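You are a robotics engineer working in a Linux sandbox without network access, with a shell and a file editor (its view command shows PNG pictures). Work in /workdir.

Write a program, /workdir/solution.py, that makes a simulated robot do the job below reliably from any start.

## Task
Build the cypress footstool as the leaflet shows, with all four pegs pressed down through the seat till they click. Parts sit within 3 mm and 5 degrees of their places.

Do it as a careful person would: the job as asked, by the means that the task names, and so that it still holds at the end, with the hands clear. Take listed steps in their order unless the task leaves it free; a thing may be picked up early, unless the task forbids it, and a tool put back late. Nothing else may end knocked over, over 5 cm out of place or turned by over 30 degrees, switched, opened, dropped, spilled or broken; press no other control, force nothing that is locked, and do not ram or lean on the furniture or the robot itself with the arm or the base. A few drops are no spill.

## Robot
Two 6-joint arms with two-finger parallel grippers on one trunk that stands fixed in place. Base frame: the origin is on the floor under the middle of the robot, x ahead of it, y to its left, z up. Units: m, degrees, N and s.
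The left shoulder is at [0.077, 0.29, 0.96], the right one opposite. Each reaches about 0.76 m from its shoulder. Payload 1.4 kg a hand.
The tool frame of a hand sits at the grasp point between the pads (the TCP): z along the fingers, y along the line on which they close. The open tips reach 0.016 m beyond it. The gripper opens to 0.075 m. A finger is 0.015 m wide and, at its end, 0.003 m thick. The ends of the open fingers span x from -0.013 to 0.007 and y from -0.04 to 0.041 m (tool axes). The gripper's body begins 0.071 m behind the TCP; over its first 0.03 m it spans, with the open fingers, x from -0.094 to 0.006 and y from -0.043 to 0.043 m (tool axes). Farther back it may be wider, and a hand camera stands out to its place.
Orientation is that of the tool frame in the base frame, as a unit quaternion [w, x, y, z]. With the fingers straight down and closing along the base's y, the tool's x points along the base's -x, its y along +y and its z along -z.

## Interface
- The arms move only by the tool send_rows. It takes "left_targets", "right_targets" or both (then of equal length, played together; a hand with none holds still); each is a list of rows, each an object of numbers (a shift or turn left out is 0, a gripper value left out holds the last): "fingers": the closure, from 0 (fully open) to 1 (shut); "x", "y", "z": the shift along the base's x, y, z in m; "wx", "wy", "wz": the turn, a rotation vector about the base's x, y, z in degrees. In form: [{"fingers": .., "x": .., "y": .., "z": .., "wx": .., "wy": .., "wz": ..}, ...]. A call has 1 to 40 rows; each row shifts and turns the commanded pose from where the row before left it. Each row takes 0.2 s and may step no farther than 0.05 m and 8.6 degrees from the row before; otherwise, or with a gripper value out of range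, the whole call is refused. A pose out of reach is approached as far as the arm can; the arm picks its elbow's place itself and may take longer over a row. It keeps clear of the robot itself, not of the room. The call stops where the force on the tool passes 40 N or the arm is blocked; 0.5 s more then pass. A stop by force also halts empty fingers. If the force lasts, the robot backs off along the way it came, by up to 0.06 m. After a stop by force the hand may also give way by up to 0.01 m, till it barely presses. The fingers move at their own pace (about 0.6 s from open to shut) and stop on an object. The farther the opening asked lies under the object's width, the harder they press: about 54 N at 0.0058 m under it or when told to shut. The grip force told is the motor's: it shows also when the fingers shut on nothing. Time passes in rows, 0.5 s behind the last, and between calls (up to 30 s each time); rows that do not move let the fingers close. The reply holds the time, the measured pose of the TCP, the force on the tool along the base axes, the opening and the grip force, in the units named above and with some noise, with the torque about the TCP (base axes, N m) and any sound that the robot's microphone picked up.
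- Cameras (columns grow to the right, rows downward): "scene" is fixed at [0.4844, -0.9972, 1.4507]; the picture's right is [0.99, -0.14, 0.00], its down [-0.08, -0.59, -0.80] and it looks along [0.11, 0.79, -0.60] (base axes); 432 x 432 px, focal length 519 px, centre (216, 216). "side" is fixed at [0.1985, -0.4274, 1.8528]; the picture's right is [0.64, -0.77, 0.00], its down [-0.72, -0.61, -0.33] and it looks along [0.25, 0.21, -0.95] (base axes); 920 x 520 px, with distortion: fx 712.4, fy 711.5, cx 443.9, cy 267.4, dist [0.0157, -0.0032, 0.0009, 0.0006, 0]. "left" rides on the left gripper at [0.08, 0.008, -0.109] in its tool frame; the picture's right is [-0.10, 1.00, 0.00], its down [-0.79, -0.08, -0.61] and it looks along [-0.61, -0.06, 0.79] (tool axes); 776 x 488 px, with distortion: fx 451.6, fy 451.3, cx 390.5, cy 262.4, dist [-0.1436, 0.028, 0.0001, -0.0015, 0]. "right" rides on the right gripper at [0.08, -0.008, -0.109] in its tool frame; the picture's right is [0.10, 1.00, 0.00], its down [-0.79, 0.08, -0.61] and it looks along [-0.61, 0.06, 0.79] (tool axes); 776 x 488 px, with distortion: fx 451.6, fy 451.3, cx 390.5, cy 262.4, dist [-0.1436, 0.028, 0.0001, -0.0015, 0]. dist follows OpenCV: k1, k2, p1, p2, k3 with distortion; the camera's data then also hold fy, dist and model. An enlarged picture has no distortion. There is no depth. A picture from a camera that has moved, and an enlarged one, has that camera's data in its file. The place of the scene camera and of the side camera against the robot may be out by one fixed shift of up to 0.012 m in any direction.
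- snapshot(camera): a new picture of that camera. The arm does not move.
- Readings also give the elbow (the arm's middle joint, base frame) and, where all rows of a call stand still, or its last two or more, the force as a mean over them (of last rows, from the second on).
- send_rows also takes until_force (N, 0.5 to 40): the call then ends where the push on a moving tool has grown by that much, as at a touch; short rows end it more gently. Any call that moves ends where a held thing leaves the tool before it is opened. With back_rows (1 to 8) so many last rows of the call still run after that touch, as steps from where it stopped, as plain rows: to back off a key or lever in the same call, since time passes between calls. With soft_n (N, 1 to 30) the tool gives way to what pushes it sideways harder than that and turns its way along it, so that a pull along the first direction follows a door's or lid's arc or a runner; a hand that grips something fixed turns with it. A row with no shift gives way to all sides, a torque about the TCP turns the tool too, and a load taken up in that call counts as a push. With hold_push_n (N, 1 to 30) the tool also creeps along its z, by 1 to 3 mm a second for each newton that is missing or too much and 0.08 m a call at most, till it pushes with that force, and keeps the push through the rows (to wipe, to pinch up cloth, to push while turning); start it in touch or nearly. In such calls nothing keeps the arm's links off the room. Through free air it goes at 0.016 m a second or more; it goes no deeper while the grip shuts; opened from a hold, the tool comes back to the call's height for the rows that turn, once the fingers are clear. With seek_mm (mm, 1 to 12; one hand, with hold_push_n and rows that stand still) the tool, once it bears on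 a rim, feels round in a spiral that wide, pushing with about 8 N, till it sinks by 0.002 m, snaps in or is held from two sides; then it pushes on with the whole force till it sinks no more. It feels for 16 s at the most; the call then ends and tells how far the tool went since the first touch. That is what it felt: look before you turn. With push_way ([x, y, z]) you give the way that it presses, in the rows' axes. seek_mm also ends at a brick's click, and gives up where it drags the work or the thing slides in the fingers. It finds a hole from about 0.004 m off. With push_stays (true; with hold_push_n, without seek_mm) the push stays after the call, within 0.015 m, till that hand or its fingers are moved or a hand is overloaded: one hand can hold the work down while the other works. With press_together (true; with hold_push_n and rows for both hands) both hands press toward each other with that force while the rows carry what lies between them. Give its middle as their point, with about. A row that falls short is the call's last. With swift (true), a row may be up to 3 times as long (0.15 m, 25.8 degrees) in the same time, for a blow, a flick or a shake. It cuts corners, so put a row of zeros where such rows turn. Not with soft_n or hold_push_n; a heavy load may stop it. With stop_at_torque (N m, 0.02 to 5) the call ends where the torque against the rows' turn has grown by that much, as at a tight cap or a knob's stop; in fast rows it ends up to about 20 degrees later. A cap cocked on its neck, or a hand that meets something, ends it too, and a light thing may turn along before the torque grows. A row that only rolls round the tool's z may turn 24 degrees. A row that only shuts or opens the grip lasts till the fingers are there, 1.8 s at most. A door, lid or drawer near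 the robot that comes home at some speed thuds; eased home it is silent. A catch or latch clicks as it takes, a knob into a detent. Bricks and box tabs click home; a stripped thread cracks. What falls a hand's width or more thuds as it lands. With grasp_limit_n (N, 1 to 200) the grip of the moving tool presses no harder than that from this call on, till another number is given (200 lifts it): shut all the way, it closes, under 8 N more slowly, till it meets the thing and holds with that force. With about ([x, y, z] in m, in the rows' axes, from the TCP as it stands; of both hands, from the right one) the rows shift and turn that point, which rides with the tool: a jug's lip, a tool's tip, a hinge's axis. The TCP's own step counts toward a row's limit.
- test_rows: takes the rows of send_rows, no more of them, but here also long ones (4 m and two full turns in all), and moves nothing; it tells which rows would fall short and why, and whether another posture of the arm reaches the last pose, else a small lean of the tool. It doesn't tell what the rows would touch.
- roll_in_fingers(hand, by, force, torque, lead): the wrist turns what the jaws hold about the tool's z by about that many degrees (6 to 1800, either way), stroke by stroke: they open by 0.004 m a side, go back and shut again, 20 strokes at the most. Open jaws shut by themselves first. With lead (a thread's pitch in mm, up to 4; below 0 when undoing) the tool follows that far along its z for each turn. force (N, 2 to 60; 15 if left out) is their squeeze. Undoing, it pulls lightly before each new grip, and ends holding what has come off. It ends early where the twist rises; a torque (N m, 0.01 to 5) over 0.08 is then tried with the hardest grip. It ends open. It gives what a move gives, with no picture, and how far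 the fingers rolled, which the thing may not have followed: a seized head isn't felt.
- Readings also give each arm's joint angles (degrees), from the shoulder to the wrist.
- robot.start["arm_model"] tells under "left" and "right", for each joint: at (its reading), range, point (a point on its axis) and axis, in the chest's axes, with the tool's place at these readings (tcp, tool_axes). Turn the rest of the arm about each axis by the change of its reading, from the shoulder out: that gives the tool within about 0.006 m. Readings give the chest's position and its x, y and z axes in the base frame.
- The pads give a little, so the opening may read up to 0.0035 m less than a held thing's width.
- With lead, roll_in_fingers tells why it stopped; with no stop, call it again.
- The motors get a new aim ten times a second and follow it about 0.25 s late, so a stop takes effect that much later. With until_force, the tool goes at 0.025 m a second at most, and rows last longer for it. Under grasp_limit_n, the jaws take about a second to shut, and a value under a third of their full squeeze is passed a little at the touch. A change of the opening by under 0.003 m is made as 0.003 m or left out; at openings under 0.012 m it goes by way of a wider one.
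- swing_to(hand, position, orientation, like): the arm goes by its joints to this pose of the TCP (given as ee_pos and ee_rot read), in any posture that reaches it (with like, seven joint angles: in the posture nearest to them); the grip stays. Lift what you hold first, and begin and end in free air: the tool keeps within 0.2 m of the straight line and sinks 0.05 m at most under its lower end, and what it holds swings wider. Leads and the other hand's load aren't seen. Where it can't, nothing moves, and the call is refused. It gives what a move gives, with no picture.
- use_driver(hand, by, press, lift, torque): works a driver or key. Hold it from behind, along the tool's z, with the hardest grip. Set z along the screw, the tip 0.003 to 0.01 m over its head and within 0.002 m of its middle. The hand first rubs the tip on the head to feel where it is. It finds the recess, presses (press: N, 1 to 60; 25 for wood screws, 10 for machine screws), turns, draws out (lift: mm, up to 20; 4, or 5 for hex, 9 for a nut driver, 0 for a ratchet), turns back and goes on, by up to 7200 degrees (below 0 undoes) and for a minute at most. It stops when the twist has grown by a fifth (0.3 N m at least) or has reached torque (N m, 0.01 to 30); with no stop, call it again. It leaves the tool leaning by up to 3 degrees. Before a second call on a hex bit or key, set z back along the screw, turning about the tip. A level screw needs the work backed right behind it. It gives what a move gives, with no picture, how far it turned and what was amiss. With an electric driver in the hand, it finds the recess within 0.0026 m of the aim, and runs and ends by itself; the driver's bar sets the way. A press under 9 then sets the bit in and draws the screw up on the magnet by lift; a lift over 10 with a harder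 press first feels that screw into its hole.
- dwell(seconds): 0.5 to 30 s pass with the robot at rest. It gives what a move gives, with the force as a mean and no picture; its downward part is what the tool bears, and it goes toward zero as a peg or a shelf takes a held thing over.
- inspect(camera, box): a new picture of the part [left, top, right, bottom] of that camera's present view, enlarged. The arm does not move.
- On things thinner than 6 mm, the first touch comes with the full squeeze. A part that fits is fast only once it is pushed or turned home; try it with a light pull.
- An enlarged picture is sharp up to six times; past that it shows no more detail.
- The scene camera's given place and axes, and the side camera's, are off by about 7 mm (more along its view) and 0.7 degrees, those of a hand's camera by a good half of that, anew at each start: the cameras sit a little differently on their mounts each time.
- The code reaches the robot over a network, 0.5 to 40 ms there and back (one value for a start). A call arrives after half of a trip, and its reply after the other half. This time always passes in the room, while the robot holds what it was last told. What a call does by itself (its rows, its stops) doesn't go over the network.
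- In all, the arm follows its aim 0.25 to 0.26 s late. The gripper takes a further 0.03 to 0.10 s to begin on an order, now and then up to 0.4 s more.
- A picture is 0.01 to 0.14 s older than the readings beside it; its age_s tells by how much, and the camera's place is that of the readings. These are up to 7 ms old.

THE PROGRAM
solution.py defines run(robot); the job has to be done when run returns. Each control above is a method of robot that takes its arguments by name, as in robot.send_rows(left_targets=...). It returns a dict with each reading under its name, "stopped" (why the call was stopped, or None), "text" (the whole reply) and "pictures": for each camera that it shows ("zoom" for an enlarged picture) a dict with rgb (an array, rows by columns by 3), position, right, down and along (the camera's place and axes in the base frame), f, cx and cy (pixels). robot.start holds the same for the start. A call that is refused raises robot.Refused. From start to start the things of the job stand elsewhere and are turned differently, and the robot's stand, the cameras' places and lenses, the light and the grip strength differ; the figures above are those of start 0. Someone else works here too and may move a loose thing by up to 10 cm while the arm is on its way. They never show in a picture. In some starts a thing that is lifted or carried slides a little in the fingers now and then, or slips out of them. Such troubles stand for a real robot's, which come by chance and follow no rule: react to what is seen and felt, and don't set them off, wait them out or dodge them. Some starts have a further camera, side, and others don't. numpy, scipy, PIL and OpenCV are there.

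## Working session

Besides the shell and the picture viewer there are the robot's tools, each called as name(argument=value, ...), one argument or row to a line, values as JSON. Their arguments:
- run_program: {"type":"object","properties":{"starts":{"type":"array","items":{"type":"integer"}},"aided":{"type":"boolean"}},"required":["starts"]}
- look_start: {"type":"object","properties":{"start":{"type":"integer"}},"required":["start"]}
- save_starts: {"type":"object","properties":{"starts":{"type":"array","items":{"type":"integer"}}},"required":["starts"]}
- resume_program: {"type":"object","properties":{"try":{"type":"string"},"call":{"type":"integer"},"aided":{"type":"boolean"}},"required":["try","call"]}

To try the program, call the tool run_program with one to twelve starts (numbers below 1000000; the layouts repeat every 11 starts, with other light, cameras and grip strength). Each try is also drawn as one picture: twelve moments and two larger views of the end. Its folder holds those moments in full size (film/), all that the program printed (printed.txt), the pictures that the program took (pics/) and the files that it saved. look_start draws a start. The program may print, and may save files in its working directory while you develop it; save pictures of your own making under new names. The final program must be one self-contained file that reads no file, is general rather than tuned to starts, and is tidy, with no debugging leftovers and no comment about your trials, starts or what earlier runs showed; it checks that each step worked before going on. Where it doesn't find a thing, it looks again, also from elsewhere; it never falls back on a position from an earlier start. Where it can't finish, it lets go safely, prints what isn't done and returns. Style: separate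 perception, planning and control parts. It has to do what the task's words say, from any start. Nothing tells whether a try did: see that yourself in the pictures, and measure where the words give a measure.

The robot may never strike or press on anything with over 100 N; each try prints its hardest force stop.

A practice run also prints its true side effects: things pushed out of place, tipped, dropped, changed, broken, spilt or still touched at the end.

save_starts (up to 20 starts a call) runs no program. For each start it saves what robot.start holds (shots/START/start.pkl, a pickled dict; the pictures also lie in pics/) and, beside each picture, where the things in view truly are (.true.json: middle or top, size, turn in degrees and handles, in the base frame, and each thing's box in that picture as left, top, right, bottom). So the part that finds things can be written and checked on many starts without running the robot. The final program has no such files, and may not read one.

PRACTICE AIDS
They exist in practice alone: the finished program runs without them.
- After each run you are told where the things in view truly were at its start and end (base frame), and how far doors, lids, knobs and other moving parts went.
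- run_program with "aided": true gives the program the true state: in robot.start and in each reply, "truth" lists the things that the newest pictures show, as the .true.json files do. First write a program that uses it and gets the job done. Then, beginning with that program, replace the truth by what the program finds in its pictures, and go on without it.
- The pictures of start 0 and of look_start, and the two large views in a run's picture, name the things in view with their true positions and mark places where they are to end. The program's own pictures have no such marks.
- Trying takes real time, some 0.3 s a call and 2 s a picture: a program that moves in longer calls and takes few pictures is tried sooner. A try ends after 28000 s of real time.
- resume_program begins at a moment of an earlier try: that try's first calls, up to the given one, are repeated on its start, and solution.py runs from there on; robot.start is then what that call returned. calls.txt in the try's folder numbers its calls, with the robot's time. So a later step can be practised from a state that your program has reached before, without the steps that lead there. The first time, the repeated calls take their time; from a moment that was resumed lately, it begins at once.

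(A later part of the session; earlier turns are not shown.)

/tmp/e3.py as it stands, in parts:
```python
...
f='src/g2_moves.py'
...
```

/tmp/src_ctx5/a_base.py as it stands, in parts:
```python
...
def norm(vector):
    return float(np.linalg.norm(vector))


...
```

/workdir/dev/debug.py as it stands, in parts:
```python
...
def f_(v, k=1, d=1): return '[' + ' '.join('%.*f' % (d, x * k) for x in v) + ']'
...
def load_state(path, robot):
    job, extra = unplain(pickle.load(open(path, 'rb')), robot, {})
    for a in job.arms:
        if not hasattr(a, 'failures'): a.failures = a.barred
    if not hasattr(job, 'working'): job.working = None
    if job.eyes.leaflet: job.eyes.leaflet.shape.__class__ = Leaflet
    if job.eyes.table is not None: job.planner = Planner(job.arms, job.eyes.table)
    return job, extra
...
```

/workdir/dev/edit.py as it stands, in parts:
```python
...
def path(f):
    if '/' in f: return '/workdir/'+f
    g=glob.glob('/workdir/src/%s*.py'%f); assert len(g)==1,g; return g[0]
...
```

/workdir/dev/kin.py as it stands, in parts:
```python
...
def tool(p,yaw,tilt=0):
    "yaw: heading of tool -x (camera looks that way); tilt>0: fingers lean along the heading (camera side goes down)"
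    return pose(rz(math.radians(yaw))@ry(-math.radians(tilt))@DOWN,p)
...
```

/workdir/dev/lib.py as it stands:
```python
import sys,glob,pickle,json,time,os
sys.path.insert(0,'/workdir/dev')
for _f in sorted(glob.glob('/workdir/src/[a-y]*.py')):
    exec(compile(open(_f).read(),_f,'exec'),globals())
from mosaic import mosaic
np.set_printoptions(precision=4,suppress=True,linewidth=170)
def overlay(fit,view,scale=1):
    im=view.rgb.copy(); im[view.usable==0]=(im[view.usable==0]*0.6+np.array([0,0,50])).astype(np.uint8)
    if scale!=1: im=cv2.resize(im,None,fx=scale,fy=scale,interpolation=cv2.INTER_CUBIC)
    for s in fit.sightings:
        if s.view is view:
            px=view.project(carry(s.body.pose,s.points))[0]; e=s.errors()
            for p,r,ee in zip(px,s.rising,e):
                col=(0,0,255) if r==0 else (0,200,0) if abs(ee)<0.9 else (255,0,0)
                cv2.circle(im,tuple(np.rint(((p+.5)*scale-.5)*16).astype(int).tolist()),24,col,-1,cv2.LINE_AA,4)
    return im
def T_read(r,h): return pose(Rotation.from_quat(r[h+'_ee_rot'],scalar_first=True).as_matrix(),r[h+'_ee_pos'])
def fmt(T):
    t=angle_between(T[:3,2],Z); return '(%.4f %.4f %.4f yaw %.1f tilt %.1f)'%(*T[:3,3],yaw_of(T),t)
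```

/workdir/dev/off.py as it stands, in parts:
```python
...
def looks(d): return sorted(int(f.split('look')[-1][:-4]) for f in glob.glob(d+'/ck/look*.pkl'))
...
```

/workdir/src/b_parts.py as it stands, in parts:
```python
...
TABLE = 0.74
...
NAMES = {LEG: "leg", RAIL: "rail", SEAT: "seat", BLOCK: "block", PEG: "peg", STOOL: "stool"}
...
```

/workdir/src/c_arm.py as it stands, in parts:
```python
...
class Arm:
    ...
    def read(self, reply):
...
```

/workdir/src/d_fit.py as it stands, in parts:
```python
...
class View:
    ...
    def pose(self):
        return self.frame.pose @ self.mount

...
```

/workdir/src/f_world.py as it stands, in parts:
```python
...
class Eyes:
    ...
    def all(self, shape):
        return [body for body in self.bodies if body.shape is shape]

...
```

```bash
cd /workdir && cat src/j_job.py src/z_main.py; cat dev/debug.py
```

```text
# ======================================================================================
# The job.
# ======================================================================================

MOST_STEPS, MOST_TROUBLES = 70, 16
TABLE_POINTS = np.array([(x, y, TABLE) for x in (0.35, 0.5, 0.65) for y in (-0.4, -0.2, 0, 0.2, 0.4)])


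class Stuck(Exception):
    """The job cannot be finished."""


class Job:
    def __init__(self, robot):
        self.robot = robot
        self.arms = [Arm(hand, robot.start) for hand in SIDES]
        self.eyes = Eyes(robot, self.arms)
        self.hands = Hands(robot, self.arms, self.eyes)
        self.planner = self.progress = None
        self.working = None  # the arm that is making a move
        self.unsettled = True  # whether the table must be surveyed before the next step
        self.last_places = []  # where things were last known to be that have gone missing
        self.troubles = self.dead_ends = self.searches = 0

    def run(self):
        for _ in range(MOST_STEPS):
            try:
                if not self.step():
                    return
                self.dead_ends = 0
            except (Mishap, NoPlan) as trouble:
                self.note(trouble)

    def note(self, trouble):
        print(f"Looking again: {trouble}.")
        self.unsettled = True
        self.troubles += 1
        if isinstance(trouble, Dropped):
            self.last_places.append(trouble.body.middle)
            self.eyes.bodies.remove(trouble.body)
        elif isinstance(trouble, NoPlan):
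            self.dead_ends += 1
            if self.progress and self.progress.stool is None and len(self.progress.built) < 3:
                self.progress = None
        elif self.working is not None:
            self.working.failures.append(self.working.joints)
        if self.troubles > MOST_TROUBLES or self.dead_ends > 2:
            raise Stuck(str(trouble))

    def step(self):
        """Makes the next move; False if none is left."""
        surveyed, self.working = self.unsettled, None
        if self.unsettled:
            self.recover()
        self.review()
        progress = self.progress
        if len(progress.pressed) == len(HOLE_PLACES):
            return False
        for number, peg in progress.filling(self.eyes.all(PEG)).items():
            self.press(number, peg)
            return True
        move = self.next_move()
        arm, body = move.arm, move.body
        self.hands.make_way(arm, move.tools())
        if not surveyed:
            self.glance(self.hands.other(arm))
        self.working = arm
        if isinstance(move, Drag):
            self.hands.drag(move)
            return True
        self.hands.take(arm, body, move.grip)
        built = [progress.stool] if progress.stool else list(progress.built)
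        if move.place is None or not built:
            self.hands.put_down(arm, move.goal)
        else:
            in_stool = inverse(progress.site) @ move.goal
            self.hands.fit_in(arm, lambda: progress.frame(body.shape) @ in_stool, built)
        return True

    def layout(self):
        return {body: body.pose for body in self.eyes.solids()}

    def review(self):
        """Works out how far the stool has come, choosing its place first if it has none."""
        eyes = self.eyes
        if self.progress is None or self.progress.is_void(eyes.bodies):
            parts = eyes.all(LEG), *eyes.all(RAIL), *eyes.all(SEAT), eyes.all(PEG)
            self.progress = Progress(*self.planner.choose_site(self.layout(), parts))
        progress = self.progress
        if STOOL not in eyes.kit:
            progress.review(eyes.bodies)
            if len(progress.built) < 4:
                return
            for body in progress.built:
                eyes.retire(body)
            eyes.kit[STOOL] = 1
            eyes.add(Body(STOOL, levelled(STOOL, body.pose @ inverse(SEAT_PLACE))), SURVEYED)
        progress.stool, = eyes.all(STOOL)
        progress.site = progress.frame(PEG)

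    def next_move(self):
        progress = self.progress
        steps = progress.steps(self.eyes.bodies)
        if not steps:
            raise NoPlan("a peg is missing")
        try:
            return next(self.planner.plan(self.layout(), progress.site, steps))
        except NoPlan:
            if len({HOLE_PLACES[number][0, 3] for number in progress.pressed}) < 2:
                raise
            turned = inverse(progress.stool.pose) @ progress.site
            return self.planner.uncover(self.layout(), progress.stool, Step(steps[0].body, [turned @ place for place in steps[0].places]))

    def press(self, number, peg):
        progress = self.progress
        move = self.planner.plan_press(self.layout(), peg, progress.holes()[number])
        self.hands.make_way(move.arm, [pose(move.rotation, peg.middle)])
        self.working = move.arm
        if not self.hands.press(move, lambda: progress.holes()[number], progress.stool):
            raise Mishap("a peg did not click")
        progress.pressed.add(number)
        self.eyes.retire(peg)

    def trusted(self):
        """The boards that the one on top of them vouches for."""
        built = list(self.progress.built) if self.progress else []
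        return built[:2] if len(built) > 2 and built[2] in self.eyes.bodies else []

    def glance(self, idle_arm):
        """Checks that nothing has been moved since the last step."""
        views = [self.eyes.view(camera) for camera in (self.eyes.fixed[0], self.eyes.on_hand[idle_arm])]
        for body in self.eyes.misplaced(views, self.trusted()):
            raise Mishap(f"the {NAMES[body.shape]} is not where it was")

    def recover(self):
        """Clears the hands away, finds where everything is, and puts back what a hand still holds."""
        for arm in self.arms:
            self.hands.withdraw(arm)
        self.survey()
        for arm in self.arms:
            if arm.load is not None:
                self.hands.put_down(arm, arm.origin)
        if set(self.eyes.missing()) - {BLOCK}:
            self.search()
        for shape in set(self.eyes.missing()) - {BLOCK, PEG}:
            raise NoPlan(f"the {NAMES[shape]} is not to be seen")
        self.planner = Planner(self.arms, self.eyes.table)
        self.unsettled = False

    def survey(self):
        eyes = self.eyes
        for arm in self.arms:
            if arm.load is None:
                self.rest(arm)
        views = [eyes.view(camera) for camera in eyes.fixed]
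        for camera in eyes.on_hand.values():
            picture = eyes.picture(camera)
            if eyes.table is None:
                camera.calibrate([picture, self.robot.start["pictures"][camera.name]])
            views.append(eyes.view(camera, picture))
        known = list(eyes.bodies)
        for body in known:
            eyes.unsure(body, SURVEYED)
        eyes.take_stock(views, self.trusted() + [arm.load for arm in self.arms])
        self.last_places += [body.middle for body in known if body not in eyes.bodies]

    def search(self):
        """Takes a hand's camera over the table, and down beside the stool, till nothing is missing."""
        eyes = self.eyes
        self.searches += 1
        targets = [(np.r_[place[:2], TABLE], False) for place in self.last_places[::-1][:2]]
        if self.searches <= 3:
            targets += [(point, False) for point in TABLE_POINTS if point[0] != 0.5]
            targets += [(stool.pose[:3, 3], True) for stool in eyes.all(STOOL)]
        for target, low in targets:
            for arm in sorted(self.arms, key=lambda arm: -SIDES[arm.hand] * target[1]):
                self.hands.park(self.hands.other(arm), target, [target], [target])
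                joints = choose_viewpoint(arm, target, self.hands.obstacles(arm), low)
                if joints is not None:
                    self.hands.travel(arm, joints)
                    eyes.take_stock([eyes.view(eyes.on_hand[arm])], eyes.bodies[:])
                    if not set(eyes.missing()) - {BLOCK}:
                        return
                    if not low:
                        break

    def leave(self):
        """Lets go of whatever is held, and takes the hands away."""
        for arm in self.arms:
            for action in (self.hands.set_free, self.hands.withdraw, self.rest):
                try:
                    action(arm)
                except Mishap as trouble:
                    print(f"While clearing away: {trouble}.")

    def rest(self, arm):
        self.hands.park(arm, np.array([0.47, SIDES[arm.hand] * 0.2, TABLE]), TABLE_POINTS + 0.02 * Z)

    def report(self):
        progress = self.progress
        boards = 0 if progress is None else 4 if progress.stool else len(progress.built)
        pegs = len(progress.pressed) if progress else 0
        undone = ["the first leg", "the second leg", "the rail", "the seat"][boards:] + [f"{4 - pegs} of the 4 pegs"] * (pegs < 4)
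        print("Not done: " + ", ".join(undone) + "." if undone else "The stool is built, and all four pegs have clicked home.")
def run(robot):
    job = Job(robot)
    try:
        job.run()
    except Stuck as reason:
        print(f"Giving up: {reason}.")
    job.leave()
    job.report()
# ---- development harness: logs, checkpoints; never part of the final program
import pickle, io, os, time, traceback
SHARED = dict(LEG=LEG, RAIL=RAIL, SEAT=SEAT, BLOCK=BLOCK, PEG=PEG, STOOL=STOOL)
PLACES = LEG_PLACES + HOLE_PLACES + [RAIL_PLACE, SEAT_PLACE]
class Dbg: call = 0; job = None; log = None; truth = None; clock = 0; shot = {}
def say(*a):
    if Dbg.log: print(*a, file=Dbg.log, flush=True)
    else: print(*a)
def f_(v, k=1, d=1): return '[' + ' '.join('%.*f' % (d, x * k) for x in v) + ']'
def fp(T): return '%s y%.1f t%.1f' % (f_(T[:3, 3], 1000), yaw_of(T), angle_between(T[:3, 2], Z))
def plain(o, memo):
    """Object graph -> plain data, so that it loads under changed code."""
    if isinstance(o, Spy): return ('robot',)
    for k, v in SHARED.items():
        if o is v: return ('shape', k)
    for k, v in enumerate(PLACES):
        if o is v: return ('place', k)
    if isinstance(o, Planner): return ('planner',)
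    if isinstance(o, (list, set, tuple)): return (type(o).__name__, [plain(x, memo) for x in o])
    if isinstance(o, dict): return ('dict', [(plain(k, memo), plain(v, memo)) for k, v in o.items()])
    if globals().get(type(o).__name__) is type(o) and hasattr(o, '__dict__'):
        if id(o) in memo: return ('ref', id(o))
        memo[id(o)] = o
        return ('obj', id(o), type(o).__name__, [(k, plain(v, memo)) for k, v in vars(o).items()])
    return ('val', o)
def unplain(p, robot, memo):
    k = p[0]
    if k == 'robot': return robot
    if k == 'shape': return SHARED[p[1]]
    if k == 'place': return PLACES[p[1]]
    if k == 'planner': return None
    if k in ('list', 'set', 'tuple'): return {'list': list, 'set': set, 'tuple': tuple}[k](unplain(x, robot, memo) for x in p[1])
    if k == 'dict': return {unplain(a, robot, memo): unplain(b, robot, memo) for a, b in p[1]}
    if k == 'ref': return memo[p[1]]
    if k == 'obj':
        o = memo[p[1]] = object.__new__(globals()[p[2]])
        for name, v in p[3]: setattr(o, name, unplain(v, robot, memo))
        return o
    return p[1]
def save_state(name, extra=None):
    os.makedirs('ck', exist_ok=True)
    pickle.dump(plain((Dbg.job, extra), {}), open('ck/%s.pkl' % name, 'wb'))
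def load_state(path, robot):
    job, extra = unplain(pickle.load(open(path, 'rb')), robot, {})
    for a in job.arms:
        if not hasattr(a, 'failures'): a.failures = a.barred
    if not hasattr(job, 'working'): job.working = None
    if job.eyes.leaflet: job.eyes.leaflet.shape.__class__ = Leaflet
    if job.eyes.table is not None: job.planner = Planner(job.arms, job.eyes.table)
    return job, extra
class Spy:
    def __init__(s, robot): s._r = robot; s.start = robot.start; s.Refused = robot.Refused
    def __getattr__(s, name):
        def call(**kw):
            r = getattr(s._r, name)(**kw); Dbg.call += 1; Dbg.clock = r.get('clock', Dbg.clock)
            if 'truth' in r and r['pictures']: Dbg.truth = r['truth']
            for p in r['pictures'].values(): p['call'] = Dbg.call
            if name in ('snapshot', 'inspect'): return r
            hand = next((h for h in SIDES if h + '_targets' in kw), None); line = '%d %.0fs %s' % (Dbg.call, Dbg.clock, name)
            if hand:
                rows = kw[hand + '_targets']; tot = np.array([[w.get(k, 0) for k in ('x', 'y', 'z', 'wx', 'wy', 'wz')] for w in rows]).sum(0)
                arm = next(a for a in Dbg.job.arms if a.hand == hand); now = np.array(r[hand + '_ee_pos'])
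                line = '%d %.0fs %s n%d cmd%s %.1fd got%s F%s w%.1f g%.0f %s' % (Dbg.call, Dbg.clock, hand[0], len(rows), f_(tot[:3], 1000), norm(tot[3:]), f_(now - arm.reading[:3, 3], 1000),
                        f_(r[hand + '_contact_force'], 1, 0), r[hand + '_width'] * 1000, r[hand + '_finger_force'], {k: v for k, v in kw.items() if 'targets' not in k} or '')
            known = ('clock', 'left_', 'right_', 'chest ', 'truth', 'left joints', 'right joints')
            more = [l for l in r['text'].splitlines() if not l.startswith(known + ('stopped',))]
            say('  ', line, 'STOP ' + str(r['stopped']).replace('the force on the tool changed by as much as was asked; the commanded pose now lies on the row\'s line, as far along as the tool got', 'touch')[8:] if r['stopped'] else '', ' | '.join(more)[:300], [k for k in r if not k.startswith(known) and k not in ('stopped', 'text', 'pictures')] or '')
            return r
        return call
def truth_error(body):
    best = None
    for t in Dbg.truth or []:
        if NAMES[body.shape] in t['name']:
            d = body.middle - t['centre']
            if best is None or norm(d) < norm(best[0]): best = d, t
    return best
_view, _track = Eyes.view, Eyes.track
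def view(self, camera, picture=None):
    picture = picture or self.picture(camera); v = _view(self, camera, picture); v.call = picture.get('call'); return v
def track(self, views, focus=(), *more, **kw):
    if Dbg.log: save_state('look%d' % Dbg.call, ([(v.camera, v.call) for v in views], list(focus), more, kw))
    before = {b: b.pose for b in self.bodies}; tools = [a.tool.pose for a in self.arms]; sig = {a: np.sqrt(np.diag(a.tool_doubt())[:3]) for a in self.arms}; t0 = time.process_time()
    out = _track(self, views, focus, *more, **kw)
    text = []
    for b, (share, n) in out.items():
        if b not in focus and share > 0.7: continue
        d, a = difference(before[b], b.pose)
        text.append('%s%s %.2f/%d' % (NAMES[b.shape][0].upper() if b in focus else NAMES[b.shape][0], '*' * any(x.load is b for x in self.arms), share, n) + (' d%s %.1f' % (f_(d, 1000), norm(a)) if b in focus and len(focus) < 4 and norm(d) > 3e-4 else ''))
    say(' look', Dbg.call, ''.join(v.camera.name[0] if v.camera.arm else v.camera.name[1] for v in views), '%.1fs' % (time.process_time() - t0), ' '.join(text), 'tool',
        *['%s%s %.1f s%s' % (a.hand[0], f_(difference(t, a.tool.pose)[0], 1000), distance(t, a.tool.pose)[1], f_(sig[a], 1000, 0)) for a, t in zip(self.arms, tools) if distance(t, a.tool.pose)[0] > 5e-4])
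    return out
Eyes.view, Eyes.track = view, track
def traced(cls, name, describe=lambda *a, **k: ''):
    inner = getattr(cls, name)
    def outer(self, *a, **k):
        say(name, *[x.hand if isinstance(x, Arm) else NAMES[x.shape] + ' ' + fp(x.pose) if isinstance(x, Body) else '' for x in a], describe(self, *a, **k))
        return inner(self, *a, **k)
    setattr(cls, name, outer)
for _n in ('park', 'take', 'let_go', 'put_down', 'fit_in', 'press', 'drag', 'withdraw'):
    if hasattr(Hands, _n): traced(Hands, _n)
for _n in ('survey', 'search'): traced(Job, _n)
_step, _review, _note = Job.step, Job.review, Job.note
def step(self):
    save_state('move%d' % Dbg.call); s = self.progress
    say('== step at call', Dbg.call, '%.0fs' % Dbg.clock, time.strftime('%H:%M:%S'))
    if Dbg.call >= globals().get('LAST_CALL', 1e9) or (s and len(s.built) >= globals().get('LAST_BUILT', 9)): raise SystemExit
    return _step(self)
def review(self):
    try: _review(self)
    finally:
        s = self.progress
        if s:
            back = inverse(s.site); near = [(b, p) for b in self.eyes.bodies + [b for b in s.built if b not in self.eyes.bodies and not s.pressed] for sh, p in [(LEG, LEG_PLACES[0]), (LEG, LEG_PLACES[1]), (RAIL, RAIL_PLACE), (SEAT, SEAT_PLACE)] if b.shape is sh and norm(b.pose[:3, 3] - (s.site @ p)[:3, 3]) < 0.02]
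            say('= site', fp(s.site), 'built', len(s.built), *[NAMES[b.shape] + fp(inverse(p) @ back @ facing_like(b.pose, s.site)) for b, p in near], {k: round(float(peg_depth(p, s.holes()[k])) * 1000, 1) for k, p in s.filling(self.eyes.all(PEG)).items()} or '', s.pressed or '', [NAMES[m] for m in self.eyes.missing()] or '')
def note(self, trouble):
    say('!! TROUBLE at', Dbg.call, trouble, '<', *[f.name for f in traceback.extract_tb(trouble.__traceback__)[2:] if f.name not in ('outer', 'step')])
    if self.troubles >= globals().get('LAST_TROUBLE', 99): raise SystemExit
    _note(self, trouble)
Job.step, Job.review, Job.note = step, review, note
_init = Job.__init__
def init(self, robot): Dbg.job = self; _init(self, robot)
Job.__init__ = init
_run = run
def run(robot):
    Dbg.log = open('log.txt', 'w'); spy = Spy(robot); Dbg.call = 0
    try:
        if 'RESUME' in globals():
            Dbg.call = int(RESUME.rstrip('.pkl').split('move')[-1]); job, _ = load_state(RESUME, spy); Dbg.job = job
            globals().get('resumed', lambda job: None)(job); Job.__new__ = lambda cls, robot: job; Job.__init__ = lambda *a: None; _run(spy)
        else: _run(spy)
    except SystemExit: pass
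    except Exception:
        say(traceback.format_exc()); print(traceback.format_exc()[-400:])
    print('calls', Dbg.call, 'clock', Dbg.clock)
```

```bash
cd /workdir && cat dev/log.sh dev/slide.py; for r in runs/015_*; do echo == $r; grep -n "TROUBLE" $r/log.txt | cut -c1-200; done; ls runs/015_start27
```

```text
#!/bin/bash
# dev/log.sh RUNDIR [from-pattern]
grep -v "^  File\|^    [a-z~^]\|^          " /workdir/runs/$1/log.txt | sed "s/the commanded pose.*//; s/\['stopped in row.*//; s/np.float64//g; s/'until_force'/uf/" | cut -c1-${W:-230}
from off import *
for d in sorted(sum((glob.glob('/workdir/runs/%03d_*'%int(a)) for a in sys.argv[1:]),[])):
    out=[]; prev=None; n=0
    for c in looks(d):
        job,_=load_state(f'{d}/ck/look{c}.pkl',None)
        cur=[(a.hand,NAMES[a.load.shape],a.in_hand,a.origin,a.tool.pose) for a in job.arms if a.load is not None]
        last=[a for a in job.arms if prev and a.hand==prev[0]]
        if prev and last and np.allclose(last[0].origin,prev[3]):
            ih=last[0].in_hand; dd,rr=difference(prev[2],ih); n+=1
            if norm(dd)>0.0025 or norm(rr)>3.5: out.append('%d %s %s w%s %.0fd'%(pc,prev[1],f_(dd,1000),f_(prev[4][:3,:3]@dd,1000,0),norm(rr)))
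        prev=cur[0] if cur else None; pc=c
    print(d[-12:],n,'; '.join(out))
== runs/015_start22
203:!! TROUBLE at 184 the peg slipped out of the fingers < fit_in bring approach travel follow send
== runs/015_start23
21:!! TROUBLE at 11 the peg is not where it was expected < take look
75:!! TROUBLE at 52 the peg slipped out of the fingers < put_down bring approach travel follow send
== runs/015_start25
== runs/015_start26
217:!! TROUBLE at 192 the seat is not where it was expected < drag look
364:!! TROUBLE at 341 the peg does not go in < fit_in
431:!! TROUBLE at 402 a peg did not click < press
== runs/015_start27
161:!! TROUBLE at 147 the seat is not where it was < glance
289:!! TROUBLE at 260 the peg slipped out of the fingers < fit_in bring approach travel follow send
324:!! TROUBLE at 288 a peg did not click < press
355:!! TROUBLE at 312 a peg did not click < press
386:!! TROUBLE at 336 a peg did not click < press
418:!! TROUBLE at 361 a peg did not click < press
448:!! TROUBLE at 384 a peg did not click < press
== runs/015_start28
143:!! TROUBLE at 135 the peg slipped out of the fingers < fit_in bring approach travel follow send
225:!! TROUBLE at 203 the peg slipped out of the fingers < fit_in bring approach travel follow send
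278:!! TROUBLE at 243 the peg slipped out of the fingers < fit_in bring approach travel follow send
362:!! TROUBLE at 315 the peg slipped out of the fingers < put_down bring approach travel follow send
== runs/015_start29
226:!! TROUBLE at 224 the peg slipped out of the fingers < fit_in bring approach travel follow send
286:!! TROUBLE at 273 a peg did not click < press
315:!! TROUBLE at 296 a peg did not click < press
== runs/015_start31
132:!! TROUBLE at 120 the seat is not where it was expected < take look
calls.txt
ck
film
film.png
log.txt
pics
printed.txt
solution.py
```

```bash
cd /workdir && W=200 dev/log.sh 015_start28 | sed -n '115,150p;205,230p;260,282p;345,366p'
```

```text
   111 139s l n1 cmd[0.2 -0.1 0.5] 0.2d got[-0.1 -0.6 -0.7] F[1 -2 -3] w35.6 g57    
   112 140s l n1 cmd[0.3 0.3 0.9] 0.2d got[1.4 0.8 2.7] F[1 -2 -4] w35.6 g58    
   113 141s l n1 cmd[-0.5 -0.1 -0.8] 0.1d got[-1.7 0.1 -2.4] F[1 -2 -3] w35.6 g57    
   114 141s l n1 cmd[0.5 -0.2 0.7] 0.1d got[0.8 -0.3 1.0] F[-2 0 -3] w35.6 g57    
   115 144s l n11 cmd[0.0 -0.0 -10.9] 0.0d got[-0.5 -0.5 -6.9] F[1 0 2] w35.6 g57 {uf: 8}   
let_go left 
   116 145s l n1 cmd[0.0 0.0 0.0] 0.0d got[2.2 -2.7 1.1] F[2 -1 0] w54.8 g0    
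   117 146s l n4 cmd[-7.2 24.7 39.3] 0.1d got[-5.5 22.5 39.2] F[2 -1 0] w54.8 g0    
 look 120 lrc 1.0s S 0.98/864 d[-0.0 0.8 0.0] 0.4 L 0.95/192 L 0.99/175 p 0.58/19 tool l[-1.1 -1.8 -1.4] 0.3 s[3 3 4]
== step at call 120 146s 13:02:45
= site [419.5 -75.8 740.0] y105.2 t0.0 built 4 leg[0.2 -1.0 0.0] y-0.2 t0.0 leg[-0.4 -0.3 0.1] y-0.4 t0.0 rail[0.2 -0.9 1.0] y0.4 t0.6 seat[-0.0 0.1 0.1] y0.0 t0.0   
park right    
 look 122 ir 0.7s B 0.96/91 P 0.88/19 P 0.70/10 P 1.00/9 P 0.82/21 S 0.91/418 tool
take left peg [427.5 277.1 746.0] y-111.4 t90.0  
   123 154s l n23 cmd[10.2 305.4 -88.9] 147.0d got[9.6 306.1 -87.5] F[-0 -0 0] w31.7 g0    
 look 124 l 0.3s P 1.00/38 d[0.1 -0.5 -0.0] 0.8 tool l[1.0 -5.6 2.4] 0.8 s[4 4 4]
   125 157s l n6 cmd[-13.1 -21.7 -59.9] 30.3d got[-13.4 -22.1 -60.6] F[-1 0 0] w31.7 g0    
 look 126 l 0.3s  tool l[1.5 -0.3 0.7] 0.6 s[4 4 3]
   127 158s l n1 cmd[-0.6 -2.8 -0.2] 0.6d got[-1.2 -2.2 -0.7] F[1 1 1] w31.7 g0    
   128 159s l n3 cmd[13.0 31.3 -27.9] 0.4d got[13.9 30.3 -25.8] F[0 -0 1] w31.7 g0    
 look 129 l 0.2s  tool l[-0.3 -1.0 0.9] 0.2 s[3 3 3]
   130 160s l n1 cmd[-0.1 1.4 -5.6] 0.4d got[-0.9 1.2 -6.9] F[-1 0 1] w31.7 g0    
   131 161s l n1 cmd[0.5 0.1 0.8] 0.1d got[1.3 0.3 0.9] F[-1 1 1] w31.7 g0    
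   132 163s l n8 cmd[-0.0 0.0 -7.9] 0.0d got[-0.3 0.2 -1.0] F[-1 -0 1] w31.7 g0 {uf: 8} STOP in row 7 (left hand): touch  
   133 164s l n1 cmd[0.0 0.0 0.0] 0.0d got[1.1 -0.1 -0.1] F[-1 0 1] w10.2 g57    
   134 164s l n2 cmd[0.1 -0.0 24.8] 0.0d got[-1.1 0.5 23.8] F[1 0 0] w10.2 g57    
fit_in left   
   135 167s l n40 cmd[-79.3 -234.9 174.9] 206.0d got[-17.3 -5.8 20.6] F[-0 -1 -0] w0.0 g44  STOP in row 7 (left hand): the held thing left the tool; 
!! TROUBLE at 135 the peg slipped out of the fingers < fit_in bring approach travel follow send
== step at call 135 167s 13:03:19
withdraw left 
   136 170s l n11 cmd[0.5 -0.2 159.3] 0.0d got[0.1 1.0 158.6] F[1 0 -0] w0.0 g44    
withdraw right 
survey 
park left   
   137 172s l n10 cmd[-170.7 42.4 42.5] 63.0d got[-170.3 41.5 44.0] F[1 -1 0] w74.6 g0    
== step at call 187 235s 13:05:37
= site [419.0 -75.2 740.0] y105.3 t0.0 built 4  {2} 
park right    
   188 236s r n3 cmd[-2.4 1.0 1.4] 8.0d got[-3.0 1.4 1.3] F[-0 -1 -0] w74.9 g0    
 look 190 ir 0.7s B 0.97/93 P 0.78/18 P 0.75/10 S 0.90/437 P 0.80/23 tool r[-0.5 -0.4 1.0] 0.4 s[2 2 2]
take left peg [397.2 255.1 746.0] y-121.7 t90.0  
   191 240s l n12 cmd[-55.3 217.7 -98.9] 56.6d got[-56.7 216.9 -98.7] F[1 0 0] w22.1 g0    
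 look 192 l 0.3s p 0.60/27 P 1.00/39 d[-0.2 0.3 -0.0] 3.8 tool l[0.2 -2.9 1.4] 0.3 s[4 3 3]
   193 242s l n6 cmd[-19.4 -18.2 -55.6] 30.2d got[-19.0 -18.4 -55.3] F[-1 0 1] w22.1 g0    
 look 194 l 0.2s  tool l[1.4 2.6 -0.4] 0.6 s[4 4 3]
   195 243s l n1 cmd[-1.6 -4.5 0.7] 0.3d got[-1.9 -4.6 -0.2] F[-0 1 -0] w22.1 g0    
   196 245s l n3 cmd[22.1 27.4 -27.6] 0.5d got[22.0 28.6 -26.3] F[-1 1 -1] w22.1 g0    
 look 197 l 0.2s  tool l[0.8 -0.2 0.6] 0.2 s[3 3 3]
   198 246s l n1 cmd[-0.3 -0.4 -5.0] 0.3d got[-0.7 -1.5 -5.7] F[1 -0 0] w22.1 g0    
   199 246s l n1 cmd[0.2 0.7 0.5] 0.1d got[0.3 1.4 -0.1] F[-0 -1 -0] w22.1 g0    
   200 248s l n8 cmd[0.0 -0.0 -8.0] 0.0d got[0.4 0.0 -0.5] F[1 -0 0] w22.1 g1 {uf: 8} STOP in row 5 (left hand): touch  
   201 249s l n1 cmd[0.0 0.0 0.0] 0.0d got[0.7 -0.5 0.0] F[-1 0 0] w10.2 g57    
   202 250s l n2 cmd[-0.1 0.0 25.0] 0.0d got[-0.9 0.3 23.4] F[1 -0 -2] w10.2 g57    
fit_in left   
   203 256s l n40 cmd[-44.2 -241.6 168.1] 206.2d got[-32.3 -68.3 133.4] F[-0 0 0] w0.0 g43  STOP in row 24 (left hand): the held thing left the tool; 
!! TROUBLE at 203 the peg slipped out of the fingers < fit_in bring approach travel follow send
== step at call 203 256s 13:06:14
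withdraw left 
   204 257s l n6 cmd[-0.2 0.2 80.0] 0.0d got[-0.1 0.6 79.7] F[0 1 0] w0.0 g44    
withdraw right 
survey 
== step at call 229 288s 13:07:22
= site [419.7 -76.1 740.0] y105.2 t0.0 built 4  {2} 
park right    
 look 231 ir 0.4s B 0.93/61 P 0.80/26 S 0.92/487 P 0.93/25 tool
take left peg [454.6 390.1 746.0] y-36.3 t90.0  
   232 290s l n4 cmd[-14.5 21.3 53.2] 15.2d got[-14.8 20.3 53.1] F[1 0 0] w32.3 g0    
 look 233 l 0.3s P 0.97/39 d[0.5 -0.4 0.0] 0.1 p 0.56/25 tool l[0.0 -0.2 0.5] 0.1 s[3 3 3]
   234 293s l n6 cmd[-13.5 27.8 -49.3] 29.6d got[-13.0 28.3 -48.4] F[1 1 0] w32.3 g0    
 look 235 l 0.3s  tool l[1.4 -1.6 -0.5] 0.6 s[4 4 4]
   236 294s l n1 cmd[-1.1 0.9 -1.2] 0.2d got[-0.3 1.0 -1.1] F[0 0 0] w32.3 g0    
   237 295s l n3 cmd[16.5 -30.0 -28.8] 0.1d got[16.7 -30.2 -29.0] F[-0 1 1] w32.3 g0    
 look 238 l 0.3s  tool l[0.0 0.8 0.7] 0.4 s[3 3 3]
   239 296s l n1 cmd[0.2 -1.1 -3.4] 0.6d got[-0.1 -1.4 -2.6] F[-1 -2 1] w32.3 g0    
   240 298s l n8 cmd[0.0 0.0 -8.0] 0.0d got[-0.1 -0.6 -1.9] F[-0 0 1] w32.3 g0 {uf: 8} STOP in row 7 (left hand): touch  
   241 299s l n1 cmd[0.0 0.0 0.0] 0.0d got[0.5 0.7 -0.1] F[-1 0 1] w10.2 g57    
   242 300s l n2 cmd[-0.1 -0.1 25.0] 0.0d got[-1.0 0.2 22.8] F[-0 -0 -1] w10.9 g0    
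fit_in left   
   243 301s l n29 cmd[-103.4 -420.3 165.3] 127.2d got[-0.1 -2.0 1.3] F[2 1 -2] w0.0 g44  STOP in row 1 (left hand): the held thing left the tool; 
!! TROUBLE at 243 the peg slipped out of the fingers < fit_in bring approach travel follow send
== step at call 243 301s 13:07:51
withdraw left 
   244 304s l n11 cmd[-0.6 -0.3 160.0] 0.0d got[-0.7 -0.6 159.4] F[-1 -1 -1] w0.0 g44    
withdraw right 
park right    
   301 372s r n4 cmd[-0.4 0.1 -0.3] 11.1d got[-1.2 0.0 -0.8] F[-0 1 -1] w74.9 g0    
 look 303 ir 0.5s B 0.96/46 P 0.75/24 S 0.93/432 P 0.82/24 tool r[0.6 -0.6 1.2] 0.3 s[2 2 3]
take left peg [326.3 102.1 746.0] y-117.1 t90.0  
   304 376s l n14 cmd[-40.9 115.4 -93.6] 77.3d got[-41.5 116.2 -94.1] F[1 -0 0] w57.8 g0    
 look 305 l 0.2s P 0.93/40 d[0.4 -0.3 0.0] 0.0 tool l[-0.2 2.1 -0.2] 0.8 s[4 4 3]
   306 378s l n7 cmd[-4.8 1.5 -53.5] 9.8d got[-5.0 0.8 -52.9] F[0 0 1] w57.8 g0    
 look 307 l 0.2s p 0.60/22 P 0.82/37 d[1.2 -1.5 0.0] 3.7 tool l[0.3 2.5 -0.3] 0.1 s[3 3 3]
   308 379s l n1 cmd[1.7 -0.8 -0.8] 3.7d got[2.5 -1.4 -1.7] F[-1 0 1] w57.8 g0    
   309 380s l n3 cmd[15.0 -8.5 -28.4] 0.3d got[13.6 -8.0 -28.9] F[-1 0 1] w57.8 g0    
 look 310 l 0.3s p 0.61/20 P 0.77/39 d[0.3 0.1 -0.0] 1.2 tool
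   311 381s l n1 cmd[2.0 0.2 -2.5] 1.1d got[2.7 0.3 -2.4] F[-0 1 0] w57.8 g0    
   312 383s l n9 cmd[0.0 -0.0 -8.1] 0.0d got[-0.3 -0.3 -0.4] F[-1 2 3] w57.8 g0 {uf: 8} STOP in row 4 (left hand): touch  
   313 384s l n1 cmd[0.0 0.0 0.0] 0.0d got[0.9 -0.4 0.0] F[-0 -0 1] w39.3 g57    
   314 385s l n2 cmd[-0.1 0.1 25.2] 0.0d got[-0.7 0.7 23.7] F[2 0 -1] w39.3 g56    
put_down left  
   315 387s l n16 cmd[30.4 82.4 -2.9] 17.6d got[72.9 112.9 5.2] F[-1 0 1] w0.0 g40  STOP in row 8 (left hand): the held thing left the tool; 
!! TROUBLE at 315 the peg slipped out of the fingers < put_down bring approach travel follow send
== step at call 315 387s 13:10:59
withdraw left 
   316 390s l n11 cmd[-1.0 0.2 160.2] 0.0d got[-0.5 0.5 159.9] F[0 1 0] w0.0 g40    
withdraw right 
```

```bash
cd /workdir && cat dev/off.py | head -60; W=220 dev/log.sh 015_start27 | sed -n '262,330p'; cat runs/015_start27/printed.txt | tail -30 | cut -c1-300
```

```text
"""Offline access to a run's checkpoints and pictures."""
from lib import *
def run(robot): pass
exec(compile(open('/workdir/dev/debug.py').read(),'debug.py','exec'),globals())
def pic(d,call):
    files=sorted((f for f in glob.glob(f'{d}/pics/*.json') if 'true' not in f and not f.split('/')[-1].startswith('000')),key=lambda f:int(f.split('/')[-1].split('_')[0]))
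    calls=[int(l.split()[0]) for l in open(d+'/calls.txt') if l.split()[-1] in('snapshot','inspect')]
    f=files[calls.index(call)-len(calls)]; p=json.load(open(f)); p['rgb']=cv2.imread(f[:-5]+'.png')[:,:,::-1].copy(); p['call']=call; return p
def rundir(s): 
    a,b=s.split(':'); return '/workdir/runs/%03d_start%s'%(int(a),b)
def looks(d): return sorted(int(f.split('look')[-1][:-4]) for f in glob.glob(d+'/ck/look*.pkl'))
def load_look(d,call):
    job,(vs,focus,more,kw)=load_state(f'{d}/ck/look{call}.pkl',None); Dbg.job=job; Dbg.call=call
    return job,[job.eyes.view(c,pic(d,k)) for c,k in vs],focus,more,kw
def drawn(view,bodies,width=None):
    im=view.rgb.copy(); im[view.usable==0]=(im[view.usable==0]*0.6+np.array([0,0,50])).astype(np.uint8)
    for b in bodies:
        s=sight(view,b,bodies)
        if s is None: continue
        find_edges(s,3*max(1,s.coarseness/1.2)); e=s.errors()
        for p,r,ee in zip(s.pixels,s.rising,e):
            col=(0,0,255) if r==0 else (0,220,0) if abs(ee)<s.coarseness else (255,0,0)
            cv2.circle(im,tuple(np.rint(p*16).astype(int).tolist()),30,col,-1,cv2.LINE_AA,4)
    return im if width is None else cv2.resize(im,None,fx=width/im.shape[1],fy=width/im.shape[1],interpolation=cv2.INTER_AREA)
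if __name__=='__main__':
    d=rundir(sys.argv[1]); ims=[]; labels=[]
    for c in sys.argv[2:]:
        job,views,focus,more,kw=load_look(d,int(c)); job.eyes.track(views,focus,*more,**kw)
        for v in views:
            im=drawn(v,job.eyes.bodies); k=min(int(os.environ.get('W',640))/im.shape[1],int(os.environ.get('W',640))*0.63/im.shape[0])
            ims.append(cv2.resize(im,None,fx=k,fy=k,interpolation=cv2.INTER_AREA)); labels.append('%s %s'%(v.call,v.camera.name))
    mosaic(ims,int(os.environ.get('C',2)),'/workdir/view/m1.png',labels)
   238 286s r n5 cmd[-1.2 -0.4 -5.2] 0.4d got[0.4 -0.4 -5.1] F[0 0 11] w0.0 g36   heard: snap ['heard']
   239 288s r n5 cmd[0.1 0.1 -4.4] 0.1d got[-0.1 -0.1 -1.6] F[1 -0 21] w0.0 g36    
   240 289s r n6 cmd[4.1 1.4 7.6] 1.7d got[0.5 0.5 1.7] F[0 -0 8] w0.0 g36    
   241 290s r n3 cmd[-0.3 0.4 32.2] 0.5d got[-0.5 0.0 27.3] F[-1 0 -1] w0.0 g36    
== step at call 241 290s 13:07:53
= site [381.2 -124.9 740.0] y89.8 t0.0 built 4  {0} 
park left    
   242 292s l n4 cmd[-0.4 -2.0 -59.2] 10.6d got[-1.7 -2.3 -58.5] F[1 0 1] w74.8 g0    
 look 244 il 0.7s B 1.00/58 P 0.93/24 P 1.00/14 P 1.00/15 S 0.92/392 tool l[1.4 0.8 0.3] 0.2 s[2 2 2]
take right peg [374.3 93.0 746.0] y-177.5 t90.0  
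   245 296s r n14 cmd[-72.4 294.7 -89.5] 51.7d got[-71.5 294.4 -85.6] F[1 2 1] w31.9 g0    
 look 246 r 0.4s p 0.56/24 P 0.90/38 tool r[0.8 -1.3 -2.6] 1.0 s[4 4 5]
   247 299s r n6 cmd[-31.4 -8.0 -51.2] 30.5d got[-31.6 -7.4 -54.8] F[1 2 -0] w31.9 g0    
 look 248 r 0.5s P 0.75/32 d[1.3 1.7 0.0] 1.7 s 0.68/85 tool r[0.3 -4.2 -2.8] 0.5 s[4 5 5]
   249 300s r n1 cmd[2.4 3.4 0.7] 1.4d got[1.4 3.1 1.8] F[-0 1 0] w31.9 g0    
   250 301s r n4 cmd[32.9 12.5 -30.0] 0.4d got[33.4 13.1 -29.8] F[-0 -1 0] w31.9 g0    
   251 302s r n1 cmd[-0.2 -1.0 -0.7] 0.3d got[0.4 -0.3 0.0] F[-0 -2 0] w31.9 g0    
   252 303s r n1 cmd[-0.5 -0.8 -0.7] 0.1d got[-0.6 -0.6 -0.7] F[-0 1 1] w31.9 g0    
 look 253 r 0.3s s 0.67/25 tool r[-1.1 0.3 -0.2] 0.3 s[3 4 4]
   254 304s r n1 cmd[0.9 -1.2 -3.3] 0.6d got[0.0 -2.5 -3.7] F[0 -0 1] w31.9 g0    
   255 305s r n1 cmd[0.5 0.8 0.2] 0.2d got[1.7 0.8 -0.4] F[-0 -1 1] w31.9 g0    
   256 305s r n1 cmd[-0.5 0.3 0.4] 0.2d got[-1.3 0.9 0.2] F[-1 -1 -0] w31.9 g0    
   257 307s r n8 cmd[-0.0 -0.0 -8.0] 0.0d got[0.0 -0.7 -1.4] F[-1 -0 2] w31.9 g0 {uf: 8} STOP in row 6 (right hand): touch  
   258 308s r n1 cmd[0.0 0.0 0.0] 0.0d got[0.9 0.6 -0.1] F[-0 -1 0] w10.5 g51    
   259 309s r n2 cmd[0.0 0.1 24.9] 0.0d got[-0.2 -0.6 22.0] F[0 0 -1] w10.5 g51    
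fit_in right   
   260 312s r n37 cmd[-26.6 -304.7 166.5] 132.4d got[2.3 -30.6 135.9] F[0 1 0] w0.0 g40  STOP in row 13 (right hand): the held thing left the tool; 
!! TROUBLE at 260 the peg slipped out of the fingers < fit_in bring approach travel follow send
== step at call 260 312s 13:08:38
withdraw left 
withdraw right 
   261 314s r n6 cmd[0.8 0.9 80.0] 0.0d got[0.7 0.8 80.6] F[-2 -1 0] w0.0 g39   heard: thud ['heard']
survey 
park left   
   262 316s l n7 cmd[15.8 81.9 -1.2] 38.7d got[15.0 82.6 -2.5] F[0 1 1] w74.8 g0    
park right   
   263 319s r n11 cmd[-127.2 -357.9 1.0] 31.9d got[-126.0 -359.1 -0.2] F[1 2 1] w75.0 g0    
 look 267 iclr 0.9s B 0.90/292 P 0.95/47 P 0.91/62 S 0.90/746 tool l[1.1 -0.0 1.0] 0.2 s[3 3 3] r[0.0 1.7 -0.0] 0.2 s[3 2 3]
 look 267 iclr 0.7s B 0.90/292 P 0.95/47 P 0.91/62 S 0.90/739 P 0.75/13 tool
= site [380.3 -125.0 740.0] y89.9 t0.0 built 4 {2: 23.3} {0} 
park left    
   268 323s l n6 cmd[-16.9 -81.6 -0.5] 33.1d got[-15.3 -81.8 1.3] F[1 -0 0] w74.8 g0    
press   stool [380.3 -125.0 740.0] y-90.1 t0.0 
   269 326s r n10 cmd[197.5 260.4 -54.3] 23.4d got[196.0 260.3 -52.3] F[2 1 1] w0.0 g38    
 look 270 r 0.4s p 0.48/20 S 1.00/49 p 0.17/17 tool r[0.1 1.8 0.1] 0.6 s[3 4 4]
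   271 327s r n2 cmd[-0.7 0.7 -18.5] 0.5d got[-0.5 0.7 -19.5] F[-0 -0 -1] w0.0 g37    
 look 272 r 0.3s S 0.97/59 p 0.23/13 tool
   273 328s r n1 cmd[-0.3 0.3 -1.0] 0.4d got[-0.6 0.8 -1.9] F[1 1 1] w0.0 g37    
   274 330s r n4 cmd[-1.2 -0.8 -3.5] 0.6d got[-1.5 -1.2 -3.4] F[1 0 1] w0.0 g37    
   275 331s r n5 cmd[-0.6 -0.3 -4.8] 0.3d got[-0.3 -0.1 -3.8] F[-1 -0 2] w0.0 g37    
   276 333s r n5 cmd[-0.3 -0.2 -4.3] 0.1d got[-0.6 -0.4 -4.8] F[0 0 1] w0.0 g37    
   277 334s r n5 cmd[0.1 0.1 -4.3] 0.1d got[-0.2 0.0 -4.4] F[-0 -0 1] w0.0 g37    
   278 336s r n5 cmd[-0.1 -0.0 -4.4] 0.0d got[0.6 0.4 -2.2] F[0 1 6] w0.0 g36    
   279 337s r n5 cmd[-1.3 -0.8 -5.3] 0.6d got[-0.5 0.3 -1.4] F[1 0 12] w0.0 g37    
   280 339s r n5 cmd[-1.5 -0.9 -4.8] 0.6d got[-0.2 0.0 -0.8] F[-2 -0 15] w0.0 g37    
   281 340s r n5 cmd[-1.5 -0.9 -4.1] 0.6d got[-0.2 -0.1 -0.9] F[-1 -1 22] w0.0 g37    
   282 342s r n5 cmd[-1.5 -1.0 -4.3] 0.6d got[-1.2 -1.0 -2.4] F[-0 -1 25] w0.0 g37    
   283 343s r n5 cmd[-1.7 -1.1 -5.7] 0.6d got[-0.8 0.4 -4.2] F[-2 -1 27] w0.0 g36    
   284 346s r n9 cmd[9.2 6.0 17.3] 4.0d got[2.4 1.4 8.0] F[-1 -2 13] w0.0 g37    
   285 347s r n3 cmd[3.0 0.3 36.2] 0.4d got[4.5 0.8 28.9] F[-2 -1 -1] w0.0 g37    
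 look 288 rlc 1.9s S 0.92/532 P 0.51/35 d[2.0 -1.3 -13.1] 5.3 tool l[-0.2 0.0 -0.8] 0.2 s[2 2 3] r[0.1 0.9 0.3] 0.1 s[3 3 4]
 look 288 rlc 0.5s S 0.92/531 P 1.00/7 d[-0.2 1.2 -3.1] 6.7 tool
!! TROUBLE at 288 a peg did not click < press
== step at call 288 347s 13:10:08
withdraw left 
withdraw right 
   289 351s r n3 cmd[0.8 0.5 40.2] 0.0d got[1.2 2.0 40.5] F[-3 -2 -0] w0.0 g36    
survey 
park left   
Looking again: the seat is not where it was.
Looking again: the peg slipped out of the fingers.
Looking again: a peg did not click.
Looking again: a peg did not click.
Looking again: a peg did not click.
Looking again: a peg did not click.
calls 384 clock 469.3
```

View /workdir/runs/015_start27/film.png

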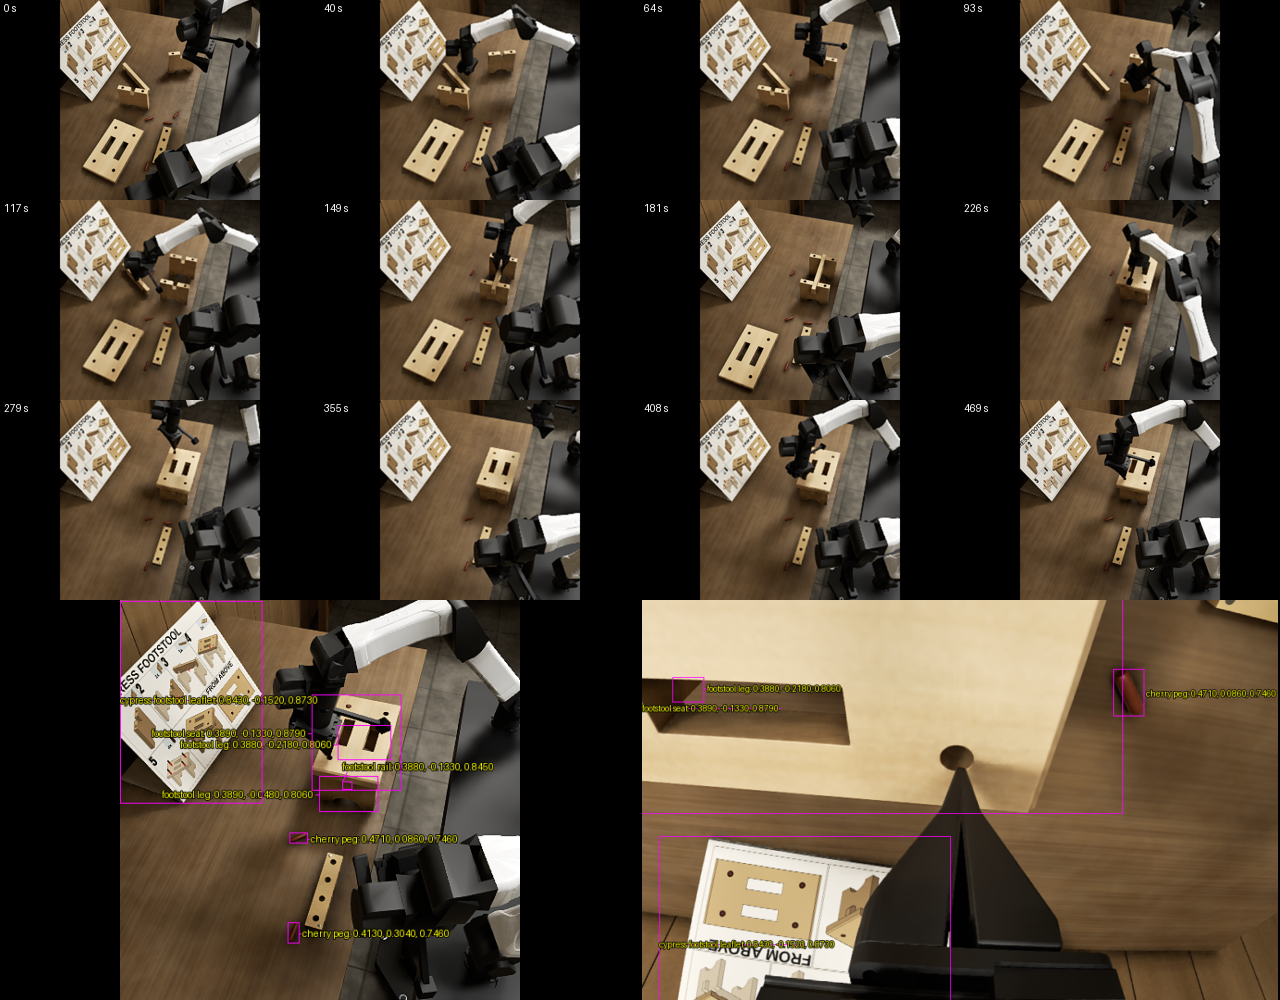

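```bash
cd /workdir && cat > dev/drops.py <<'E'
from off import *
import re
for d in sorted(sum((glob.glob('/workdir/runs/%03d_*'%int(a)) for a in sys.argv[1:]),[])):
    if not os.path.exists(d+'/log.txt'): continue
    text=open(d+'/log.txt').read()
    moves=sorted(int(f.split('move')[-1][:-4]) for f in glob.glob(d+'/ck/move*.pkl'))
    for m in re.finditer(r'TROUBLE at (\d+) the (\w+) slipped.*',text):
        c=int(m.group(1))
        try:
            job,_=load_state(f'{d}/ck/move{c}.pkl',None)
            nxt=[k for k in moves if k>c][0]
            job2,_=load_state(f'{d}/ck/move{nxt}.pkl',None)
        except Exception as e: print(d[-12:],c,'ERR',repr(e)[:60]); continue
        sh={v:k for k,v in NAMES.items()}[m.group(2)]
        old=[b.middle for b in job.eyes.all(sh)]
        arm=min(job.arms,key=lambda a:a.opening)
        # first look after the survey
        l=[k for k in looks(d) if k>c]
        new=None
        for k in l[:14]:
            j,_=load_state(f'{d}/ck/look{k}.pkl',None)
            n=[b for b in j.eyes.all(sh) if all(norm(b.middle-o)>0.015 for o in old)]
            if n: new=n[0]; break
        p=arm.tool.pose[:3,3]
        print(d[-12:],c,m.group(2),'tool',f_(p,1000,0),'h %.0f'%((p[2]-TABLE)*1000),'edge %.0f'%(job.eyes.table.low[0]*1000),'->',f_(new.middle,1000,0) if new else None,'dist %.0f'%(1000*norm((new.middle-p)[:2])) if new else '', m.group(0).split('<')[1][:10])
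E
cd dev && python drops.py 8 9 10 11 12 13 14 15
```

```text
/014_start10 112 rail tool [419 -285 815] h 75 edge 250 -> [424 -293 762] dist 10  fit_in br
s/014_start4 394 leg tool [505 -395 997] h 257 edge 350 -> [618 -401 808] dist 114  recover w
/015_start22 184 peg tool [458 41 823] h 83 edge 304 -> [450 45 746] dist 9  fit_in br
/015_start23 52 peg tool [403 -40 837] h 97 edge 302 -> [382 -16 747] dist 32  put_down 
/015_start27 260 peg tool [361 57 918] h 178 edge 288 -> [426 -39 887] dist 116  fit_in br
/015_start28 135 peg tool [403 255 800] h 60 edge 288 -> [397 255 746] dist 6  fit_in br
/015_start28 203 peg tool [354 170 916] h 176 edge 288 -> [326 102 746] dist 74  fit_in br
/015_start28 243 peg tool [444 405 781] h 41 edge 288 -> [446 401 746] dist 4  fit_in br
/015_start28 315 peg tool [393 213 788] h 48 edge 288 -> [374 166 746] dist 50  put_down 
/015_start29 224 peg tool [371 -109 976] h 236 edge 287 -> [410 -21 746] dist 97  fit_in br
```

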